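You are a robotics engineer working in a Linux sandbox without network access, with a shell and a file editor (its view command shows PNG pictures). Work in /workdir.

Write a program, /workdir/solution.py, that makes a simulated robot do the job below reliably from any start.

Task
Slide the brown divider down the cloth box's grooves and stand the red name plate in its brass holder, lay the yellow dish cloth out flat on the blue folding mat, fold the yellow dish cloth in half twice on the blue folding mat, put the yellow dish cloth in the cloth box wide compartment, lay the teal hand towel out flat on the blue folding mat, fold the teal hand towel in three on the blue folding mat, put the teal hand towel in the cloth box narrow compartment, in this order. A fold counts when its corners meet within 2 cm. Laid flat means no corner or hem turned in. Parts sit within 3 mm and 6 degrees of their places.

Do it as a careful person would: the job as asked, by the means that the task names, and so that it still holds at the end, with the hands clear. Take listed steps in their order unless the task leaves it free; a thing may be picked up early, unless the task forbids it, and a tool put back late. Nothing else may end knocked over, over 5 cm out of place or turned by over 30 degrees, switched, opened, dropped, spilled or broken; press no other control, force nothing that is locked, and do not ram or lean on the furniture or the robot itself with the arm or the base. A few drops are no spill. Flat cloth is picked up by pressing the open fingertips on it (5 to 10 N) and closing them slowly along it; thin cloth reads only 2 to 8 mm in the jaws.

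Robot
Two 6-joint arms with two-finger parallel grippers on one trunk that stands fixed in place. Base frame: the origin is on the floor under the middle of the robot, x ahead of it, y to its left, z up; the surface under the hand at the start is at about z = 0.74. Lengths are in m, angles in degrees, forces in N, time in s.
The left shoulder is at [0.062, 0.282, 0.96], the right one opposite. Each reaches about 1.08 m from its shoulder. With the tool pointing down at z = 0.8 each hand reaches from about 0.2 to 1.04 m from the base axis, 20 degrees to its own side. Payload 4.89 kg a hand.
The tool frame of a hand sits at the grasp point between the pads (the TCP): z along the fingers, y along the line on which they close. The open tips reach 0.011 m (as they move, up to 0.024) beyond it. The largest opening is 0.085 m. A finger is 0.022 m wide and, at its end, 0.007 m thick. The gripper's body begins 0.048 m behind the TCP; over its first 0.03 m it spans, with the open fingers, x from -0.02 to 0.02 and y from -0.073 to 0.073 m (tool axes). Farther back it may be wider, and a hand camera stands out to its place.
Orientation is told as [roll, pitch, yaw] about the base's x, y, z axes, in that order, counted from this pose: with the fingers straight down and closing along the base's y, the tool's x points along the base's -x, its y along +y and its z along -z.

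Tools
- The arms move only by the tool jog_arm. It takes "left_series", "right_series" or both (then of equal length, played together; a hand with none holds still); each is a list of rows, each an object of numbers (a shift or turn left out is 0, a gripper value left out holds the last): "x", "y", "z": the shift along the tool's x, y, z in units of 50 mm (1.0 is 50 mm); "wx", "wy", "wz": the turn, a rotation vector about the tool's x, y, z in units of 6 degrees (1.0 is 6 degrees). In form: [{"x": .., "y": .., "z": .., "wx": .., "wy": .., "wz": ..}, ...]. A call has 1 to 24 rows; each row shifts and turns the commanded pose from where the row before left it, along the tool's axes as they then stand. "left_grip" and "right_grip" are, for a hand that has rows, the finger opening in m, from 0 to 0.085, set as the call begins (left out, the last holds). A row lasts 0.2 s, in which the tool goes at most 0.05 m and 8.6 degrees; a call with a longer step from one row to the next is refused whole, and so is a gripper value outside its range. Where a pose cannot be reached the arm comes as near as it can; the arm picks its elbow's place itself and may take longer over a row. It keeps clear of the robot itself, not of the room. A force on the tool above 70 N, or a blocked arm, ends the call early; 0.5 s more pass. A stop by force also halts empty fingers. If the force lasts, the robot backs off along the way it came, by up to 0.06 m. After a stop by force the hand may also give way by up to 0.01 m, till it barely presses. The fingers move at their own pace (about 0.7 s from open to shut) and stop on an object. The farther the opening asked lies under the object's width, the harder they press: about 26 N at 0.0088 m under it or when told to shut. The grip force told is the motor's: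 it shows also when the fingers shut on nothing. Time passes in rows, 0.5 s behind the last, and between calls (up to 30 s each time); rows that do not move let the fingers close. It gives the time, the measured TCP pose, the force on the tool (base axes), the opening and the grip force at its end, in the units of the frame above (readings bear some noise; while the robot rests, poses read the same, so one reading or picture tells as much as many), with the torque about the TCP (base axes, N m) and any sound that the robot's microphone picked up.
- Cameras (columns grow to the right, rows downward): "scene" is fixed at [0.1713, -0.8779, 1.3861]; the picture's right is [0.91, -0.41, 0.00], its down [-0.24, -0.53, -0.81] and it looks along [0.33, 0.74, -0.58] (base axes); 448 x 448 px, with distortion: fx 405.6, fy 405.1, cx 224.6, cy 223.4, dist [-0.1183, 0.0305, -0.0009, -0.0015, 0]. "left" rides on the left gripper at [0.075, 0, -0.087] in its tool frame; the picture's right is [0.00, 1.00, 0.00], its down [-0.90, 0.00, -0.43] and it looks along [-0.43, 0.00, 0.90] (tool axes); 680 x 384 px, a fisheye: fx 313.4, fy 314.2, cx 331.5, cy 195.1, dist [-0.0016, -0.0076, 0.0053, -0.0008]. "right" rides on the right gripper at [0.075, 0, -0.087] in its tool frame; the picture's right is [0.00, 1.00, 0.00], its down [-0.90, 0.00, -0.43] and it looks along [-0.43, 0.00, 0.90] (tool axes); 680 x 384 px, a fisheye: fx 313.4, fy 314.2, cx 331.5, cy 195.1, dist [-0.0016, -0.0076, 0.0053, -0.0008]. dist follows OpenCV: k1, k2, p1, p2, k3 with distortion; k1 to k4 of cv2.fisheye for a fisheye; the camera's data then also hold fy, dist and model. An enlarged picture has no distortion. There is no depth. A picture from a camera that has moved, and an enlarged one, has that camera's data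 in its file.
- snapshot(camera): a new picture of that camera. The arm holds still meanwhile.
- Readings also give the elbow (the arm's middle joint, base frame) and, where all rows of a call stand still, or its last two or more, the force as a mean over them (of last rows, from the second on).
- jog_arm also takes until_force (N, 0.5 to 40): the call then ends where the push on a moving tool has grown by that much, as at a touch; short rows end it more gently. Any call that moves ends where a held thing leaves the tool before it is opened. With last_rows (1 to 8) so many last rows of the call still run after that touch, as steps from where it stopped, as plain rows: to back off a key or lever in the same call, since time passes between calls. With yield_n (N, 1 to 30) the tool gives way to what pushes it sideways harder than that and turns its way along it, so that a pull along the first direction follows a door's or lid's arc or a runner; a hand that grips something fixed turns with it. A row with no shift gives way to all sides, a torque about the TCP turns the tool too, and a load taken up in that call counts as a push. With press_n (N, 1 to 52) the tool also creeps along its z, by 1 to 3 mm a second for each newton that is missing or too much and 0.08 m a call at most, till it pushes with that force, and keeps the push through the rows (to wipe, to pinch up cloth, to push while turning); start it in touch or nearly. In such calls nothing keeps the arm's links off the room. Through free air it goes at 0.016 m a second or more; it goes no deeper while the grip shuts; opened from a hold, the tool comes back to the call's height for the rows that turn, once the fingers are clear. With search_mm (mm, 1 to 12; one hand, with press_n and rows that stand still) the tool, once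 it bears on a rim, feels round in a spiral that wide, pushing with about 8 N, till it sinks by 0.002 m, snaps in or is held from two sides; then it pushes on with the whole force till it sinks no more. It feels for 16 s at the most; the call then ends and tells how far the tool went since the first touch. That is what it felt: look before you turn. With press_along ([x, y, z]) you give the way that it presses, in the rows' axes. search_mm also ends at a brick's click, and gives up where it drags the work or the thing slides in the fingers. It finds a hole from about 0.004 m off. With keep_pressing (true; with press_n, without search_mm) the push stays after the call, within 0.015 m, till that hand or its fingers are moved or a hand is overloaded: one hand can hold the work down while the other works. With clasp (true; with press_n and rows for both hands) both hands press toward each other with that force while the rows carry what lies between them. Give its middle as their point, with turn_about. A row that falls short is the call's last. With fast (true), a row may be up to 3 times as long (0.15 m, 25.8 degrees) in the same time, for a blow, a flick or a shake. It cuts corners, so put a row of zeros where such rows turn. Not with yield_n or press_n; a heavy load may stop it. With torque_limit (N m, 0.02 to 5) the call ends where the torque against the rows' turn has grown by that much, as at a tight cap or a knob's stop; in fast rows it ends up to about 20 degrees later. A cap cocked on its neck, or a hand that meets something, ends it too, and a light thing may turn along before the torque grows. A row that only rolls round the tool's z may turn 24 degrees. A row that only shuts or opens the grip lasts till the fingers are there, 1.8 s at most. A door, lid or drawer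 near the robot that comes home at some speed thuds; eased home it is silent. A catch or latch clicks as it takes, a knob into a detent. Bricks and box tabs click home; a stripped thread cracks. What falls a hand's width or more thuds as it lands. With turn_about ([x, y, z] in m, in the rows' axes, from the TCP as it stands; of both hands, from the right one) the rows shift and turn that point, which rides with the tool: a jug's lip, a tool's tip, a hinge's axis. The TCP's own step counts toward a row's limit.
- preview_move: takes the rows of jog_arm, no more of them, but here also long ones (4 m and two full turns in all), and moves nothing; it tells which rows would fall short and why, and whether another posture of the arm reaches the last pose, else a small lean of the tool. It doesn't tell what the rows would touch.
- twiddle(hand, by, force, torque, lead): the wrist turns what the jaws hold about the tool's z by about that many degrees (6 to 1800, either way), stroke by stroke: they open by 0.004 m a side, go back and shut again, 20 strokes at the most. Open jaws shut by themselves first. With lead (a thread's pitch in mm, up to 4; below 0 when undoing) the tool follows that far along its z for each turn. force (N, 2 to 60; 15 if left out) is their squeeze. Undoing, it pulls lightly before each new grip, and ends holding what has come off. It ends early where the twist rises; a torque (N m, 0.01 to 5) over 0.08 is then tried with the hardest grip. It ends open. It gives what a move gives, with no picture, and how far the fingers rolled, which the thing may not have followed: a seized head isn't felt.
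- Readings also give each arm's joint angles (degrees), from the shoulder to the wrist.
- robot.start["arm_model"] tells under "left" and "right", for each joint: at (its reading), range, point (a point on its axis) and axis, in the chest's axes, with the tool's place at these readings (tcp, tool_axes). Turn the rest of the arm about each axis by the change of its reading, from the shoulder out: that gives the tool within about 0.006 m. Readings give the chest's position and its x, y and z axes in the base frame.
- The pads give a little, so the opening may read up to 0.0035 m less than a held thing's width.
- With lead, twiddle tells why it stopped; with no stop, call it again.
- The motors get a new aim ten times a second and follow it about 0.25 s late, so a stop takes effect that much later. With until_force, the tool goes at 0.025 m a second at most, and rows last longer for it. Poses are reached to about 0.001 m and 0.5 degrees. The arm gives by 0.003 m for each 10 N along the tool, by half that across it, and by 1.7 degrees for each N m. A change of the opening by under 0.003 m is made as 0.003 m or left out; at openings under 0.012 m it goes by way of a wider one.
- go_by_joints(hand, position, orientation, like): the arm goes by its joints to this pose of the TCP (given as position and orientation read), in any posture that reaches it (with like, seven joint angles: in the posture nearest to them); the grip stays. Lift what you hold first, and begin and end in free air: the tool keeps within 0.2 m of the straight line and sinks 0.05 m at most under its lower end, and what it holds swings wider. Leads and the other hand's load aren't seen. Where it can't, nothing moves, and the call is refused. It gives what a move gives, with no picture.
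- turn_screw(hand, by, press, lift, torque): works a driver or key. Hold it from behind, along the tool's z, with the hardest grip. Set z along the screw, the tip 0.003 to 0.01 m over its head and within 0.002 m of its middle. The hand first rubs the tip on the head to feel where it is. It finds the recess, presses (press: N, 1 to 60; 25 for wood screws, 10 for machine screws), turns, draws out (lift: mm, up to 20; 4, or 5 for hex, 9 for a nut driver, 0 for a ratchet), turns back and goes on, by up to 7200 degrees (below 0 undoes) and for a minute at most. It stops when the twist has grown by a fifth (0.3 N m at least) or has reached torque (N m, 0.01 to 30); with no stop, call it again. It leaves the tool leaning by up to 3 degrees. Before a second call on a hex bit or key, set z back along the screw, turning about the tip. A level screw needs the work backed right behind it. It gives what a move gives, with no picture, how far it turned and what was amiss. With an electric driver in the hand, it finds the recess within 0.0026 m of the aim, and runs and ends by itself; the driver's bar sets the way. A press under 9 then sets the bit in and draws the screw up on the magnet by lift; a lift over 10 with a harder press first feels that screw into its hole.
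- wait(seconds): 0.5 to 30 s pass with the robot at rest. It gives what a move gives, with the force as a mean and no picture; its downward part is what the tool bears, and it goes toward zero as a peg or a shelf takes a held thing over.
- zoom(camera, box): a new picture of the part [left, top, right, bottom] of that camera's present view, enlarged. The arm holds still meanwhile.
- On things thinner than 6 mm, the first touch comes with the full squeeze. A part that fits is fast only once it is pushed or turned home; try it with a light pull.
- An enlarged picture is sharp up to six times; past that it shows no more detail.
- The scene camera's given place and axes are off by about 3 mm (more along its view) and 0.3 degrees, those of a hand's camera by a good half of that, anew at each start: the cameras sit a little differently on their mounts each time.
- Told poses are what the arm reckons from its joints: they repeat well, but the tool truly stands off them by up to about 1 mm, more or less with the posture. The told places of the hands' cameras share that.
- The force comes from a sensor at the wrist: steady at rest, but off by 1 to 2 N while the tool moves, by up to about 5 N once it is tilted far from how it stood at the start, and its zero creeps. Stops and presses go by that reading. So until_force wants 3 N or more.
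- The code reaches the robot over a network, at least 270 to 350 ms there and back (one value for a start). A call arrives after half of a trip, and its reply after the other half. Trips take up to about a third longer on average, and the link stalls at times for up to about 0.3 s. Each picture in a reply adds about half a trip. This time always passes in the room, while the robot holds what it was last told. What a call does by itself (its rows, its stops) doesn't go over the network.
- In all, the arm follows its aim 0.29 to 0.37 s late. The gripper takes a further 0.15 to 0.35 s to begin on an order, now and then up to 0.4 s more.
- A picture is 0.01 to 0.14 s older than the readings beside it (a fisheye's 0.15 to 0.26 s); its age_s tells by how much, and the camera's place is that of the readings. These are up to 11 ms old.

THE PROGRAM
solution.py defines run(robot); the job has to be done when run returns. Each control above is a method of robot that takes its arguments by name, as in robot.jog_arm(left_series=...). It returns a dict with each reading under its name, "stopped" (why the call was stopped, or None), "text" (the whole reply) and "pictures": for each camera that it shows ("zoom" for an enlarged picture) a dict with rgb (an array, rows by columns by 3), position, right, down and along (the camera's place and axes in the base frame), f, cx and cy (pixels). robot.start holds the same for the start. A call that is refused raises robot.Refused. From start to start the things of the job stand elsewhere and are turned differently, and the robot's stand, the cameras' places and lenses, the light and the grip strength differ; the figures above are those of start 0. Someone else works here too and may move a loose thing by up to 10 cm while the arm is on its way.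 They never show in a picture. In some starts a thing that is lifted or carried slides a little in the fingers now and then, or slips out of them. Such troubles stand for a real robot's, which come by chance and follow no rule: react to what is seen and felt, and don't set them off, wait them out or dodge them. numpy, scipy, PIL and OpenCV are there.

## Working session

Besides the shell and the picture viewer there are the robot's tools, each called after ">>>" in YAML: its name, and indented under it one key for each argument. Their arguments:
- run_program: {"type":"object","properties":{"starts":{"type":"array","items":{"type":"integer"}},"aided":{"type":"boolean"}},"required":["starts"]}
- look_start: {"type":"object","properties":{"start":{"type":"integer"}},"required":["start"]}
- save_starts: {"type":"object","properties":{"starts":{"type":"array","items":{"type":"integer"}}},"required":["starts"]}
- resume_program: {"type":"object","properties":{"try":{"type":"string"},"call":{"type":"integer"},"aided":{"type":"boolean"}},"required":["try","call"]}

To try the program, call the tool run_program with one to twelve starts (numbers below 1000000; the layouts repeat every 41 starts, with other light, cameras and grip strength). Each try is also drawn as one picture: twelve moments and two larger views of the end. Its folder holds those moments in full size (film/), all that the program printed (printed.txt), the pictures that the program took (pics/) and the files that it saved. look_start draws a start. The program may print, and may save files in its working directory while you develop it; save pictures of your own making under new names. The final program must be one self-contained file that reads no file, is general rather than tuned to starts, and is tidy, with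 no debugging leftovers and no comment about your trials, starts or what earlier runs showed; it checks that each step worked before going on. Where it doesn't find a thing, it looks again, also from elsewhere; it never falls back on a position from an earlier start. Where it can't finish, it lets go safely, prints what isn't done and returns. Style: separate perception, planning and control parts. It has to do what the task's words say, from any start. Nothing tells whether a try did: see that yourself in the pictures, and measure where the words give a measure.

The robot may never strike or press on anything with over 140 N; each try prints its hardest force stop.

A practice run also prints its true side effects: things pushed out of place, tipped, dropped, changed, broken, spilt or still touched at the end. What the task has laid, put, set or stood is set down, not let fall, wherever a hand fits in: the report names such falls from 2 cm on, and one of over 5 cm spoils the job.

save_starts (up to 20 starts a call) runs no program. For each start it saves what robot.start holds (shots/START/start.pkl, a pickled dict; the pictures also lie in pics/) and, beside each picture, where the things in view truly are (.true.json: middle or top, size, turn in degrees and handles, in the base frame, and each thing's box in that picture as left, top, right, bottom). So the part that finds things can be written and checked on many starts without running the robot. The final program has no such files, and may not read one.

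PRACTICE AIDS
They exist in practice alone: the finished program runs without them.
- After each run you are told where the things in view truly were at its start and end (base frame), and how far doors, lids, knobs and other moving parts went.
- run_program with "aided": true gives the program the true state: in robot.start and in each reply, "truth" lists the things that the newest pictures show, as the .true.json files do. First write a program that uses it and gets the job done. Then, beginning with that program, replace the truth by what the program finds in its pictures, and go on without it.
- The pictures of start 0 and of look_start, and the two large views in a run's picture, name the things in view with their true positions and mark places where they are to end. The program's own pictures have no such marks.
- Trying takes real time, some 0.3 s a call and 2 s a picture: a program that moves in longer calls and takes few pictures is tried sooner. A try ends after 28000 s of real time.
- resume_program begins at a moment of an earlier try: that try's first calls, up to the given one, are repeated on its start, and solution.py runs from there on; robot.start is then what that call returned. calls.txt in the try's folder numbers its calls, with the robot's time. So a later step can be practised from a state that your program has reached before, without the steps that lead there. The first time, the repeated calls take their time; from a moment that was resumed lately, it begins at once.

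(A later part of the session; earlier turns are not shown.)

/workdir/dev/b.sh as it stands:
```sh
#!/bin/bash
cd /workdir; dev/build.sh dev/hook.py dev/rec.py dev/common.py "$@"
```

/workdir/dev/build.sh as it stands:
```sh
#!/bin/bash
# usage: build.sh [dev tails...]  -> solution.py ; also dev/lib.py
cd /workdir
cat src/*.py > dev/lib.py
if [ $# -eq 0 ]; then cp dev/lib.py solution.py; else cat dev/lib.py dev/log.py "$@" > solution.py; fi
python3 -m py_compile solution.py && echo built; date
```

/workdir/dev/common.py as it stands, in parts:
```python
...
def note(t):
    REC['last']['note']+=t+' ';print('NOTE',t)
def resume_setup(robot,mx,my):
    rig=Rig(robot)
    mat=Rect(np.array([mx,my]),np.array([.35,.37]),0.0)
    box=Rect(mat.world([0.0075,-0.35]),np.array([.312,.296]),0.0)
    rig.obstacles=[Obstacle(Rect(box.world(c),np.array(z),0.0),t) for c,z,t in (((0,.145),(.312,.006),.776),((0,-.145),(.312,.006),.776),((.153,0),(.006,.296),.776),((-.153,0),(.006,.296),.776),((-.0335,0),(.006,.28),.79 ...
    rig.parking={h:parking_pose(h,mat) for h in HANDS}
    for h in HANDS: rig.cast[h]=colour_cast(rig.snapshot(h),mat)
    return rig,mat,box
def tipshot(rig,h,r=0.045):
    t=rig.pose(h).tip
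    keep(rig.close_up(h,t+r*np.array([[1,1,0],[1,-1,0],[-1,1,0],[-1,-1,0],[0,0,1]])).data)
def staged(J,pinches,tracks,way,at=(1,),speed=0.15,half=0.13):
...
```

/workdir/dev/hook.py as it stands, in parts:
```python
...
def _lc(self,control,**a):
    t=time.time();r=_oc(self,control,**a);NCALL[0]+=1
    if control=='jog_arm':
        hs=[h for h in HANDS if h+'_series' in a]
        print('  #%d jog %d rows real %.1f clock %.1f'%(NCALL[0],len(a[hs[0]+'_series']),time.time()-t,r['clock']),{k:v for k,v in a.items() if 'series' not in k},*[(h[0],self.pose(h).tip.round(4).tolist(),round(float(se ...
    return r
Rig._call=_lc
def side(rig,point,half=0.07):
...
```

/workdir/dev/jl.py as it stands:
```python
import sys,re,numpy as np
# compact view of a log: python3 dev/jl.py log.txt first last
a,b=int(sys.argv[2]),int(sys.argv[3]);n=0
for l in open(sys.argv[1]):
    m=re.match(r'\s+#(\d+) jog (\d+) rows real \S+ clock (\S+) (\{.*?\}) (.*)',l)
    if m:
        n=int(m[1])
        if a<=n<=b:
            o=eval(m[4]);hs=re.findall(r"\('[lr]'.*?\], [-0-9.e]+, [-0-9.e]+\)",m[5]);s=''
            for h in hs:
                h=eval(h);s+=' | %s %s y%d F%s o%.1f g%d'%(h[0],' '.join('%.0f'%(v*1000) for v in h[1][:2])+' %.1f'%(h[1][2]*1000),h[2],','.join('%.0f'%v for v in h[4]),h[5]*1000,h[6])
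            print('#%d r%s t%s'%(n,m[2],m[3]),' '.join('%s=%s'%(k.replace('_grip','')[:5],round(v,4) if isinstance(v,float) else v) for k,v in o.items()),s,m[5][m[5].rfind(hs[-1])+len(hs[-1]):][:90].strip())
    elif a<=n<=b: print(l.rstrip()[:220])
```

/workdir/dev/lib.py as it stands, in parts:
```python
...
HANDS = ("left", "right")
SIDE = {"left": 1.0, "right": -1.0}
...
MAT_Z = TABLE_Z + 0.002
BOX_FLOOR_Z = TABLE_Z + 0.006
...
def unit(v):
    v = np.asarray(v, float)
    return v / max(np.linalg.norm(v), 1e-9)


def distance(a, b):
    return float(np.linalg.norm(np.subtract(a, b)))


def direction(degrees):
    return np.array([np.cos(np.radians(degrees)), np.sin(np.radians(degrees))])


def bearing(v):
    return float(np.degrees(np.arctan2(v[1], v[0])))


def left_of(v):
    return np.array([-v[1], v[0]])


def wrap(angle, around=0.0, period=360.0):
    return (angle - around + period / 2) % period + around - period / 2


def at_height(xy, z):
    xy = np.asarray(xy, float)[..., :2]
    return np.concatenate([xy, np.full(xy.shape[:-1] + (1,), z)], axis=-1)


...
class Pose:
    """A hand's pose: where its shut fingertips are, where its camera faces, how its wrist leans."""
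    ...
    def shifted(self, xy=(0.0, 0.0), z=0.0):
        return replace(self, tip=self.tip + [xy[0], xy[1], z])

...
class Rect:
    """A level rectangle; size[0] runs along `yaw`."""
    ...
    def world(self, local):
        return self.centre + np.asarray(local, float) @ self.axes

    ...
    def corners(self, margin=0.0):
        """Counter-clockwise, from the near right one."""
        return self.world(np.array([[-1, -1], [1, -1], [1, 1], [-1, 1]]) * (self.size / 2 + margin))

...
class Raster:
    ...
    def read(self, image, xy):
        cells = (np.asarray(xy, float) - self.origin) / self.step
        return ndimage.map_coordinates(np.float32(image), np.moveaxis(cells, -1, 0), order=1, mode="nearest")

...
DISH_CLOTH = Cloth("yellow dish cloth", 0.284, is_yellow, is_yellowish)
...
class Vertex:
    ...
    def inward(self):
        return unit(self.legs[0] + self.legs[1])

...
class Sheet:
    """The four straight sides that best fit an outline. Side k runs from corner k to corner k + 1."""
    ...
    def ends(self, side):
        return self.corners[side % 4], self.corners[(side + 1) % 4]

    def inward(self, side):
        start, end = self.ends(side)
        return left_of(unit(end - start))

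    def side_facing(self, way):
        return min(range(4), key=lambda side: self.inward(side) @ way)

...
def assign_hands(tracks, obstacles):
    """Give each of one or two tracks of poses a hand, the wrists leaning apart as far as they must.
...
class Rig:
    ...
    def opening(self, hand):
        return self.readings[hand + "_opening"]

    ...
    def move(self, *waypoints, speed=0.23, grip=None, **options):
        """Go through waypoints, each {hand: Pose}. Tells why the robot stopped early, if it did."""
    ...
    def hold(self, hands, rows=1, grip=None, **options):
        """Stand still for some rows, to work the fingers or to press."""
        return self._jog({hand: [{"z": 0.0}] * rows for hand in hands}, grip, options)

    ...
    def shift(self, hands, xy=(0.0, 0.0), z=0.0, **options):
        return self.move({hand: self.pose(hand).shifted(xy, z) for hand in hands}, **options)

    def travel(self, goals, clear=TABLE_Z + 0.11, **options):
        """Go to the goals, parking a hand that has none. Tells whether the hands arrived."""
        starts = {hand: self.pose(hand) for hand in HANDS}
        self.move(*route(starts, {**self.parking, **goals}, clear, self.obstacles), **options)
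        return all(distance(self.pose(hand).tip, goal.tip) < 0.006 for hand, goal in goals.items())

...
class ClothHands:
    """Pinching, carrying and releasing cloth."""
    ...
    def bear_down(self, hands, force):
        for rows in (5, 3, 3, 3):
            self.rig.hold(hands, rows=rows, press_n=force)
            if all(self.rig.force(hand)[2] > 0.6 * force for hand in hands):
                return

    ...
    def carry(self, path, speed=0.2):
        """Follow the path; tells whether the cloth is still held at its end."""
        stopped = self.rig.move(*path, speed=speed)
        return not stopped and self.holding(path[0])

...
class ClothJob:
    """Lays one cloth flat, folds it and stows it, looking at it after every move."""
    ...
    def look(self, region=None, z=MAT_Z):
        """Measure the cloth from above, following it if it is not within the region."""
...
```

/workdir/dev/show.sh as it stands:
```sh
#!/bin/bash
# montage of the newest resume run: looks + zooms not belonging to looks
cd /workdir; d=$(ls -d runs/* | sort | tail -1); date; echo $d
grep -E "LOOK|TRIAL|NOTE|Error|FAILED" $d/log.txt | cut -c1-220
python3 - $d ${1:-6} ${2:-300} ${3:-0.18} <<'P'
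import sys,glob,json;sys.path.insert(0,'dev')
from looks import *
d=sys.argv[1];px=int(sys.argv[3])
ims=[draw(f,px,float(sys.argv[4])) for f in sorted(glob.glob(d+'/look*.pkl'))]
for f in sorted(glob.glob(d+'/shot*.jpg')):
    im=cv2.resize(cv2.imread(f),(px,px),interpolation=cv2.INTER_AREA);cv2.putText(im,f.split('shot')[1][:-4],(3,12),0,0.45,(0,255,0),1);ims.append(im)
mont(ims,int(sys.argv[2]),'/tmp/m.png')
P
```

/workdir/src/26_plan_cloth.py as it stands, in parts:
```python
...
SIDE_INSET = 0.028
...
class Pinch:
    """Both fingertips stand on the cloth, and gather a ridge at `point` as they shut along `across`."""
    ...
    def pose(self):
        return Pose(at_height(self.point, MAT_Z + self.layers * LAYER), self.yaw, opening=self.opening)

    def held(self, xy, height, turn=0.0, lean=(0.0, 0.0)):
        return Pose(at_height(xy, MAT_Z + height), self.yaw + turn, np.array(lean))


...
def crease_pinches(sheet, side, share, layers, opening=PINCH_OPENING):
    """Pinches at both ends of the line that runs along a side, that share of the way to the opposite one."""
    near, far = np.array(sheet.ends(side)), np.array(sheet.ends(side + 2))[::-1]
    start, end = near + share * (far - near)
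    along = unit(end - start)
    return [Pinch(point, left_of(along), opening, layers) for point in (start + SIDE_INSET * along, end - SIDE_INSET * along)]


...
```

```bash
cd /workdir && python3 - <<'E'
p='/workdir/dev/hook.py';s=open(p).read()
s=s.replace("[l for l in r['text'].split('\\n') if not l.startswith(('left','right','chest','clock','stopped'))] or '')","[l[:260] for l in r['text'].split('\\n') if not l.startswith(('left_','right_','chest','clock')) and not (r['stopped'] and r['stopped'][:25] in l)] or '')")
open(p,'w').write(s)
E
sed -i 's/\[:90\].strip()/[:300].strip()/' dev/jl.py
cat >> dev/common.py <<'E'
def halving_edge(sheet, side, layers, goal, opening, edge_x):
    pinches = crease_pinches(sheet, side, 0.5, layers, opening)
    length = (sheet.lengths[side - 1] + sheet.lengths[(side + 1) % 4]) / 4
    middle = (pinches[0].point + pinches[1].point) / 2
    turn = wrap(goal.yaw - bearing(pinches[0].across), period=180.0)
    way = direction(bearing(pinches[0].across) + turn)
    tracks = []
    e=edge_x-goal.centre[0];end=length/2-opening/2
    for pinch, sign in zip(pinches, (1, -1)):
        base = goal.centre + sign * distance(pinch.point, middle) * left_of(way)
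        tracks.append([pinch.pose, pinch.held(pinch.point, length + 0.015)]
                      + [pinch.held(base + [x,0], z, turn) for x, z in ((e-0.07,length+0.015),(e-0.07,0.035),(e+0.03,0.025),(end,0.016))])
    return pinches, tracks, np.array([1.0,0])
def creep_shut(rig,h,inward,force=5.0,step=0.008):
    while rig.opening(h)>0.016:
        o=rig.opening(h);n=max(o-step,0.013)
        rig.move({h:rig.pose(h).shifted(inward*(o-n)/2)},speed=0.012,grip=n,press_n=force)
        if rig.opening(h)>o-0.002: break
    rig.hold([h],rows=2,grip=0.0,press_n=force)
E
cat > dev/t13.py <<'E'
def release(self,shifts):
    self.rig.hold(shifts,grip=0.05)
    side(self.rig,self.rig.pose('right').tip,0.13)
    self.rig.shift(shifts,z=0.06)
ClothHands.release=release
@guarded
def run(robot):
    global SIDE_INSET
    rig,mat,box=resume_setup(robot,0.67,-0.13)
    J=ClothJob(rig,mat,DISH_CLOTH);H=J.hands
    near=lambda: J.look(Rect(J.site.centre,np.array([.3,.3]),0.0).corners(0.02))
    near()
    sheet=Sheet(J.shape.outline);note('fold2');SIDE_INSET=0.018
    goal=Rect(mat.world([-0.06,0.0]),mat.size,0.0)
    staged(J,*halving_edge(sheet,sheet.side_facing([-1,0]),2,goal,0.06,mat.centre[0]-0.19),at=(3,4),half=0.17);near()
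    comp=Rect(box.world([0.06,0]),np.array([.179,.28]),0.0)
    sheet=Sheet(J.shape.outline);k=sheet.side_facing([1,0]);note('stow')
    w=0.055;pinch=Pinch(np.mean(sheet.ends(k),axis=0)+(0.045-w/2)*sheet.inward(k),sheet.inward(k),w,8)
    p0=pinch.point+pinch.across*0.021;turn=wrap(90-bearing(pinch.across))
    R=comp.centre[0]-p0[0]
    track=[pinch.pose]+[pinch.held(p0+[R*np.sin(a),-0.08*(1-np.cos(a))],0.025,turn*a/np.pi*2) for a in np.linspace(0,np.pi/2,5)]
    track+=[pinch.held(comp.centre+[0,y],z,turn) for y,z in ((0.19,0.06),(0.11,0.06),(0.03,0.03),(-0.06,0.02))]
    path=assign_hands([track],rig.obstacles);h=list(path[0])[0]
    rig.travel({h:path[0][h].shifted(z=0.015)},grip=w);H.bear_down([h],5.0);tipshot(rig,h,0.06)
    creep_shut(rig,h,pinch.across);tipshot(rig,h,0.06)
    H.carry(path[1:6],0.1);side(rig,rig.pose(h).tip,0.15)
    H.carry(path[6:8],0.1);side(rig,rig.pose(h).tip,0.15)
    H.carry(path[8:],0.1);side(rig,rig.pose(h).tip,0.15)
    H.release([h])
    J.look(comp.corners(0.02),BOX_FLOOR_Z)
E
dev/b.sh dev/t13.py
```

```text
built
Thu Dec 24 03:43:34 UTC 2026
```

>>> resume_program:
  try: "runs/023_start17"
  call: 71
  aided: true

```text
start 17: the program ran to its end; ended at 221 s after 64 calls; force stops 0; side effects: none; picture: runs/024_start17/film.png
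truly, at the start (base frame, m): brown divider middle [0.89, -0.248, 0.768], turned -91.0 degrees; red name plate middle [0.95, -0.248, 0.781], turned -91.0 degrees; yellow dish cloth middle [0.609, 0.177, 0.758], its own corners [[0.587, 0.185, 0.741], [0.597, 0.119, 0.741], [0.644, 0.171, 0.741], [0.604, 0.275, 0.742]], 25% lying open; blue folding mat top [0.67, -0.13, 0.742], turned -90.0 degrees; cloth box wide compartment top [0.737, -0.48, 0.746], turned -90.0 degrees; teal hand towel middle [0.86, 0.166, 0.755], its own corners [[0.894, 0.255, 0.765], [0.931, 0.177, 0.741], [0.938, 0.064, 0.741], [0.764, 0.152, 0.741]], 38% lying open; cloth box narrow compartment top [0.583, -0.48, 0.746], turned -90.0 degrees; cloth box middle [0.685, -0.48, 0.758], turned -90.0 degrees
truly, at the end (base frame, m): brown divider middle [0.89, -0.248, 0.768], turned -91.0 degrees; red name plate middle [0.95, -0.248, 0.781], turned -91.0 degrees; yellow dish cloth middle [0.73, -0.474, 0.759], its own corners [[0.768, -0.347, 0.755], [0.746, -0.417, 0.767], [0.676, -0.425, 0.764], [0.627, -0.412, 0.767]], 33% lying open; blue folding mat top [0.67, -0.13, 0.742], turned -90.0 degrees; cloth box wide compartment top [0.738, -0.48, 0.746], turned -90.0 degrees; teal hand towel middle [0.86, 0.166, 0.755], its own corners [[0.894, 0.255, 0.765], [0.931, 0.177, 0.741], [0.938, 0.064, 0.741], [0.764, 0.152, 0.741]], 38% lying open; cloth box narrow compartment top [0.584, -0.48, 0.746], turned -90.0 degrees; cloth box middle [0.685, -0.48, 0.758], turned -90.0 degrees; slotted rest middle [0.92, -0.248, 0.749], turned -91.0 degrees
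```

```bash
cd /workdir && dev/show.sh 5 340; grep -E "\['" runs/024*/log.txt | grep -oE "^  #[0-9]+|\['.*" | cut -c1-400
```

```text
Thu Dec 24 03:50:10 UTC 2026
runs/024_start17
LOOK 0 y call 9 area 0.500 len [285. 140. 286. 143.] cd [1. 7. 5. 1.] sd [2. 4. 1. 0.] ([[0.822, -0.069, 0.743], [0.538, -0.067, 0.746], [0.545, -0.067, 0.743], [0.828, -0.103, 0.743]], 0.51, 0.765)
NOTE fold2
LOOK 1 y call 34 area 0.382 len [155. 241. 147. 215.] cd [-2. 49. 37. 12.] sd [34. 36. 23. 22.] ([[0.546, -0.042, 0.751], [0.542, -0.081, 0.751], [0.482, -0.186, 0.75], [0.472, -0.219, 0.737]], 0.39, 0.786)
NOTE stow
LOOK 2 y call 64 area 0.370 len [186. 155. 195. 170.] cd [10. 35. -1. 24.] sd [21. 27.  9. 24.] ([[0.768, -0.347, 0.755], [0.746, -0.417, 0.767], [0.676, -0.425, 0.764], [0.627, -0.412, 0.767]], 0.33, 0.786)
```

View /tmp/m.png

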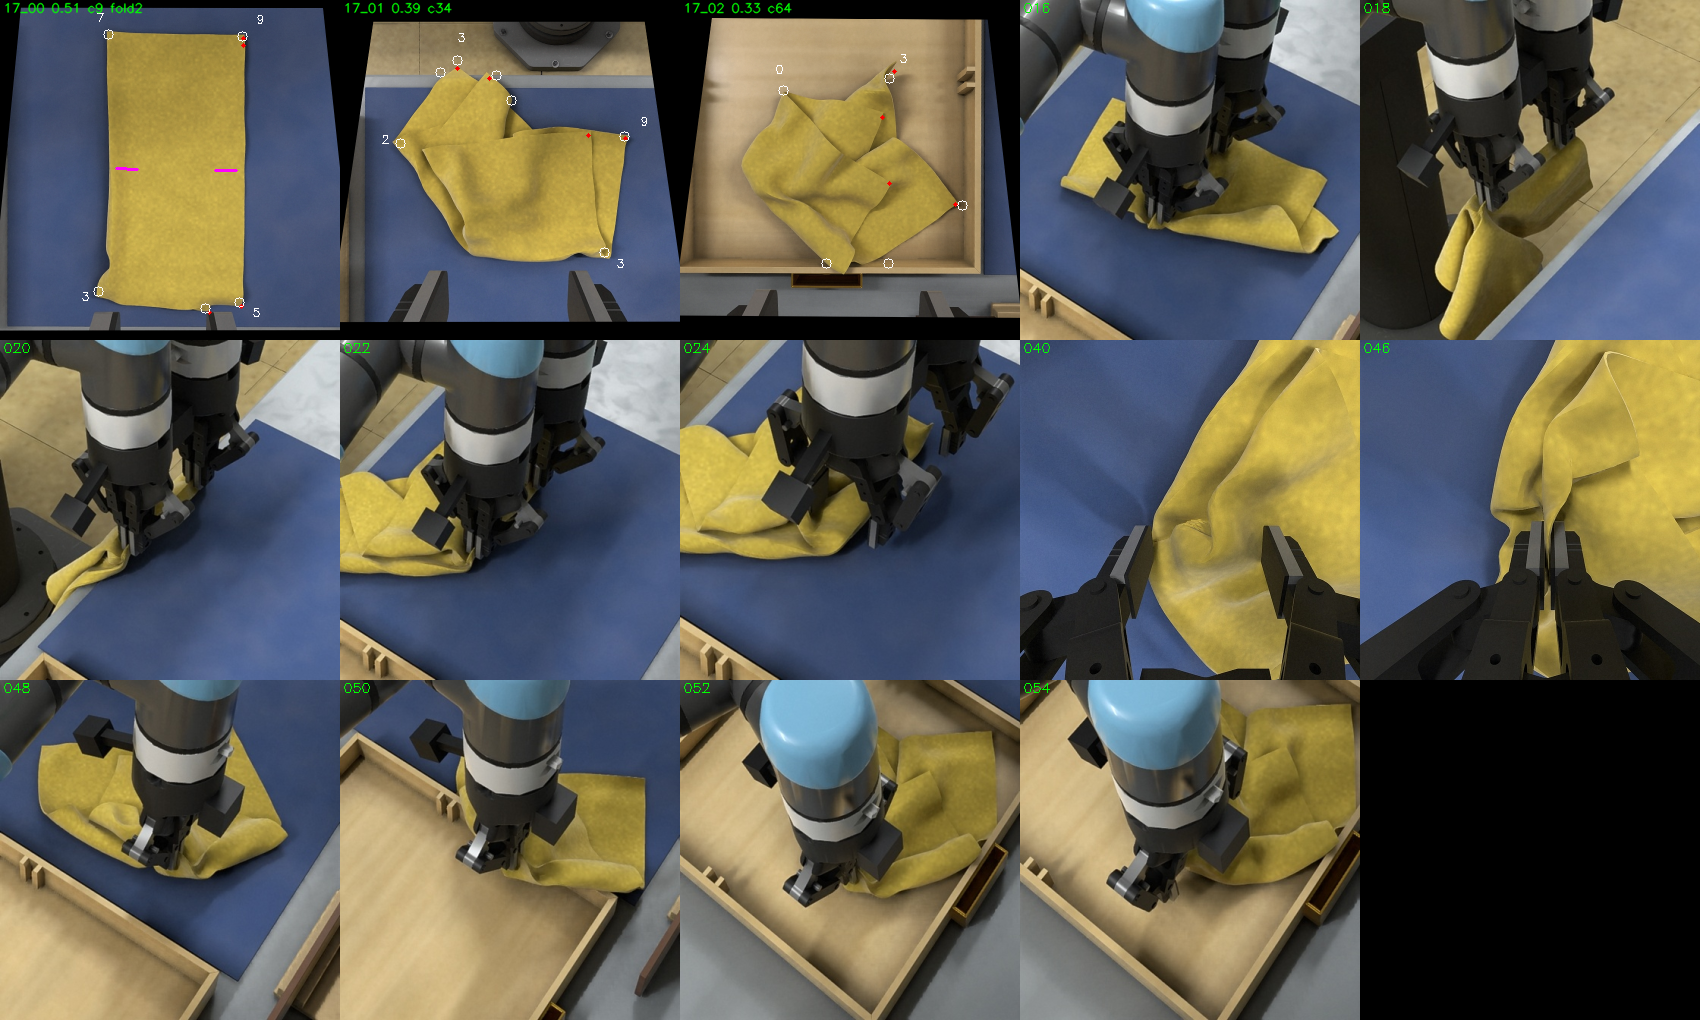

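```bash
cd /workdir && cat >> dev/common.py <<'E'
def let_go(rig,hands,o=0.05):
    rig.hold(hands,grip=o)
    rig.shift(hands,z=0.06)
def stow_yellow(J,box,bite=0.045,shots=True):
    rig=J.rig;H=J.hands
    comp=Rect(box.world([0.06,0]),np.array([.179,.28]),0.0)
    sheet=Sheet(J.shape.outline);k=sheet.side_facing([1,0]);note('stow')
    w=bite+0.01;pinch=Pinch(np.mean(sheet.ends(k),axis=0)+(bite-w/2)*sheet.inward(k),sheet.inward(k),w,8)
    p0=pinch.point+pinch.across*(w-0.013)/2;turn=wrap(90-bearing(pinch.across))
    R=comp.centre[0]-p0[0]
    track=[pinch.pose]+[pinch.held(p0+[R*np.sin(a),-0.08*(1-np.cos(a))],0.025,turn*a/np.pi*2) for a in np.linspace(0,np.pi/2,5)]
    track+=[pinch.held(comp.centre+[0,y],z,turn) for y,z in ((0.19,0.06),(0.11,0.06),(0.03,0.03),(-0.06,0.02))]
    path=assign_hands([track],rig.obstacles);h=list(path[0])[0]
    rig.travel({h:path[0][h].shifted(z=0.015)},grip=w);H.bear_down([h],5.0);shots and tipshot(rig,h,0.06)
    creep_shut(rig,h,pinch.across);shots and tipshot(rig,h,0.06)
    H.carry(path[1:6],0.1);shots and side(rig,rig.pose(h).tip,0.15)
    H.carry(path[6:8],0.1);shots and side(rig,rig.pose(h).tip,0.15)
    H.carry(path[8:],0.1);shots and side(rig,rig.pose(h).tip,0.15)
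    let_go(rig,[h])
    J.look(comp.corners(0.02),BOX_FLOOR_Z)
def fold2(J,stagger=0.010,lean=10.0,w=0.056,spine_in=0.010,shots=True):
    rig=J.rig;H=J.hands;mat=J.mat
    sheet=Sheet(J.shape.outline);note('fold2')
    k=sheet.side_facing([0,1])
    a=np.mean(sheet.ends(k),axis=0);b=np.mean(sheet.ends(k+2),axis=0);u=unit(b-a);yaw=bearing(u)
    L=Pose(at_height(a+0.004*u,MAT_Z+0.004),yaw+180,opening=w)
    R=Pose(at_height(b-(spine_in-stagger/2)*u,MAT_Z+0.022),yaw,opening=w)
    rig.travel({'left':L,'right':R},grip=w)
    H.bear_down(['left'],3.5)
    rig.shift(['left'],stagger*u,speed=0.02,press_n=3.5)
    rig.move({'left':replace(rig.pose('left'),lean=-lean*u).shifted(z=0.0015),'right':R.at(MAT_Z+0.003)})
    H.bear_down(HANDS,7.0);shots and tipshot(rig,'left',0.05)
    rig.hold(HANDS,rows=2,grip=0.0,press_n=7.0)
    if shots: tipshot(rig,'left',0.05);tipshot(rig,'right',0.05)
    P={h:rig.pose(h) for h in HANDS};gap=distance(P['left'].tip[:2],P['right'].tip[:2])
    at=lambda x,z:{h:Pose(at_height(mat.world([x,SIDE[h]*gap/2]),MAT_Z+z),90*SIDE[h],np.array([0,lean*(h=='left')])) for h in HANDS}
    H.carry([{h:P[h].at(MAT_Z+0.15) for h in HANDS},at(-0.26,0.15)]);shots and side(rig,at_height(mat.world([-0.26,0]),0.83),0.15)
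    H.carry([at(-0.26,0.035),at(-0.16,0.025),at(-0.015,0.016)],0.12);shots and side(rig,rig.pose('right').tip,0.15)
    let_go(rig,HANDS)
E
cat > dev/t13.py <<'E'
@guarded
def run(robot):
    rig,mat,box=resume_setup(robot,0.67,-0.13)
    J=ClothJob(rig,mat,DISH_CLOTH);H=J.hands
    near=lambda: J.look(Rect(J.site.centre,np.array([.3,.3]),0.0).corners(0.02))
    near();fold2(J);near();stow_yellow(J,box)
E
dev/b.sh dev/t13.py
```

```text
built
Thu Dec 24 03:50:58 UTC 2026
```

>>> resume_program:
  try: "runs/023_start17"
  call: 71
  aided: true

```text
start 17: the program ran to its end; ended at 218 s after 60 calls; force stops 1, the hardest at 74 N; side effects: none; picture: runs/025_start17/film.png
truly, at the start (base frame, m): brown divider middle [0.89, -0.248, 0.768], turned -91.0 degrees; red name plate middle [0.95, -0.248, 0.781], turned -91.0 degrees; yellow dish cloth middle [0.609, 0.177, 0.758], its own corners [[0.587, 0.185, 0.741], [0.597, 0.119, 0.741], [0.644, 0.171, 0.741], [0.604, 0.275, 0.742]], 25% lying open; blue folding mat top [0.67, -0.13, 0.742], turned -90.0 degrees; cloth box wide compartment top [0.737, -0.48, 0.746], turned -90.0 degrees; teal hand towel middle [0.86, 0.166, 0.755], its own corners [[0.894, 0.255, 0.765], [0.931, 0.177, 0.741], [0.938, 0.064, 0.741], [0.764, 0.152, 0.741]], 38% lying open; cloth box narrow compartment top [0.583, -0.48, 0.746], turned -90.0 degrees; cloth box middle [0.685, -0.48, 0.758], turned -90.0 degrees
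truly, at the end (base frame, m): brown divider middle [0.89, -0.248, 0.768], turned -91.0 degrees; red name plate middle [0.95, -0.248, 0.781], turned -91.0 degrees; yellow dish cloth middle [0.727, -0.438, 0.757], its own corners [[0.797, -0.574, 0.747], [0.794, -0.31, 0.76], [0.793, -0.316, 0.756], [0.758, -0.566, 0.747]], 45% lying open; blue folding mat top [0.67, -0.13, 0.742], turned -90.0 degrees; cloth box wide compartment top [0.738, -0.48, 0.746], turned -90.0 degrees; teal hand towel middle [0.86, 0.166, 0.755], its own corners [[0.894, 0.255, 0.765], [0.931, 0.177, 0.741], [0.938, 0.064, 0.741], [0.764, 0.152, 0.741]], 38% lying open; cloth box narrow compartment top [0.584, -0.48, 0.746], turned -90.0 degrees; cloth box middle [0.685, -0.48, 0.758], turned -90.0 degrees; slotted rest middle [0.92, -0.248, 0.749], turned -91.0 degrees
```

```bash
cd /workdir && dev/show.sh 5 340;  python3 dev/jl.py runs/025*/log.txt 10 30 | cut -c1-200 | grep -v LOOK
```

```text
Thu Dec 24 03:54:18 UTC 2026
runs/025_start17
LOOK 0 y call 9 area 0.503 len [285. 140. 287. 143.] cd [0. 7. 6. 1.] sd [1. 5. 1. 1.] ([[0.822, -0.069, 0.743], [0.538, -0.067, 0.746], [0.545, -0.067, 0.743], [0.828, -0.103, 0.743]], 0.51, 0.765)
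NOTE fold2
LOOK 1 y call 32 area 0.501 len [285. 139. 286. 143.] cd [1. 7. 5. 1.] sd [1. 4. 1. 1.] ([[0.822, -0.069, 0.743], [0.538, -0.067, 0.746], [0.545, -0.067, 0.743], [0.828, -0.103, 0.743]], 0.51, 0.765)
NOTE stow
LOOK 2 y call 60 area 0.486 len [155. 248. 158. 258.] cd [-0.  7.  5. 13.] sd [12.  3.  3.  2.] ([[0.797, -0.574, 0.747], [0.794, -0.31, 0.76], [0.793, -0.316, 0.756], [0.758, -0.566, 0.747]], 0.45, 0.78)
#10 r22 t135.6 left=0.056 right=0.056  | l 681 -60 751.4 y88 F-0,45,11 o55.9 g0 | r 677 -212 761.9 y-92 F0,-45,-9 o56.4 g0 ["left joints allow a turn about the tool's z of: [290.0, -50.0]", "right joi
#11 r5 t137.6 press=3.5  | l 681 -61 754.8 y88 F0,46,5 o55.9 g0 ["left joints allow a turn about the tool's z of: [290.0, -50.0]"]
#12 r3 t139.2 press=3.5  | l 679 -63 754.8 y88 F1,51,9 o55.9 g0 ["left joints allow a turn about the tool's z of: [290.0, -50.0]"]
#13 r2 t140.8   | l 676 -62 740.4 y88 F1,64,-22 o55.9 g0 | r 683 -228 760.3 y-90 F-1,-64,23 o56.4 g0 ["left joints allow a turn about the tool's z of: [290.0, -50.0]", "right joints allow a turn about
#14 r5 t143.5 press=7.0  | l 679 -62 739.0 y88 F-19,59,9 o59.3 g13 | r 682 -227 760.9 y-91 F1,-66,16 o56.4 g0 ["left joints allow a turn about the tool's z of: [290.0, -50.0]", "right joints allow a t
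#16 r2 t145.4 left=0.0 right=0.0 press=7.0  | l 680 -67 742.7 y88 F-1,-3,5 o42.1 g3 | r 682 -222 760.0 y-91 F0,-2,-1 o8.1 g1 stopped in row 1 (left hand): the force on the tool passed its limit at 74 
#19 r11 t149.6   | l 410 -49 882.3 y90 F-0,31,-16 o0.0 g0 | r 414 -204 898.6 y-89 F0,-31,16 o0.0 g26 ["left joints allow a turn about the tool's z of: [300.0, -40.0]", "right joints allow a turn about
#22 r18 t155.2   | l 653 -44 750.4 y89 F-2,16,-23 o0.0 g0 | r 653 -227 759.5 y-90 F1,-16,24 o0.0 g26 ["left joints allow a turn about the tool's z of: [290.0, -50.0]", "right joints allow a turn about
#24 r1 t157.7 left=0.05 right=0.05  | l 653 -44 750.4 y89 F-0,16,-23 o49.9 g0 | r 654 -227 759.7 y-90 F1,-16,24 o49.7 g0 ["left joints allow a turn about the tool's z of: [290.0, -50.0]", "right joint
#25 r2 t159.1   | l 655 -50 825.1 y89 F-0,-0,2 o49.9 g0 | r 649 -220 807.3 y-90 F0,-1,-0 o49.7 g0 ["left joints allow a turn about the tool's z of: [290.0, -50.0]", "right joints allow a turn about th
#26 r14 t163.1   | l 470 168 1002.6 y0 F1,-0,0 o49.9 g0 | r 722 -132 1062.1 y0 F0,-1,-0 o49.7 g0 ["left joints allow a turn about the tool's z of: [190.0, -160.0]", "right joints allow a turn about th
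#29 r3 t165.9   | r 703 -238 1071.2 y0 F0,-0,0 o49.7 g0 ["right joints allow a turn about the tool's z of: [170.0, -180.0]", 'stops so far: 1, the hardest at 74 N']
```

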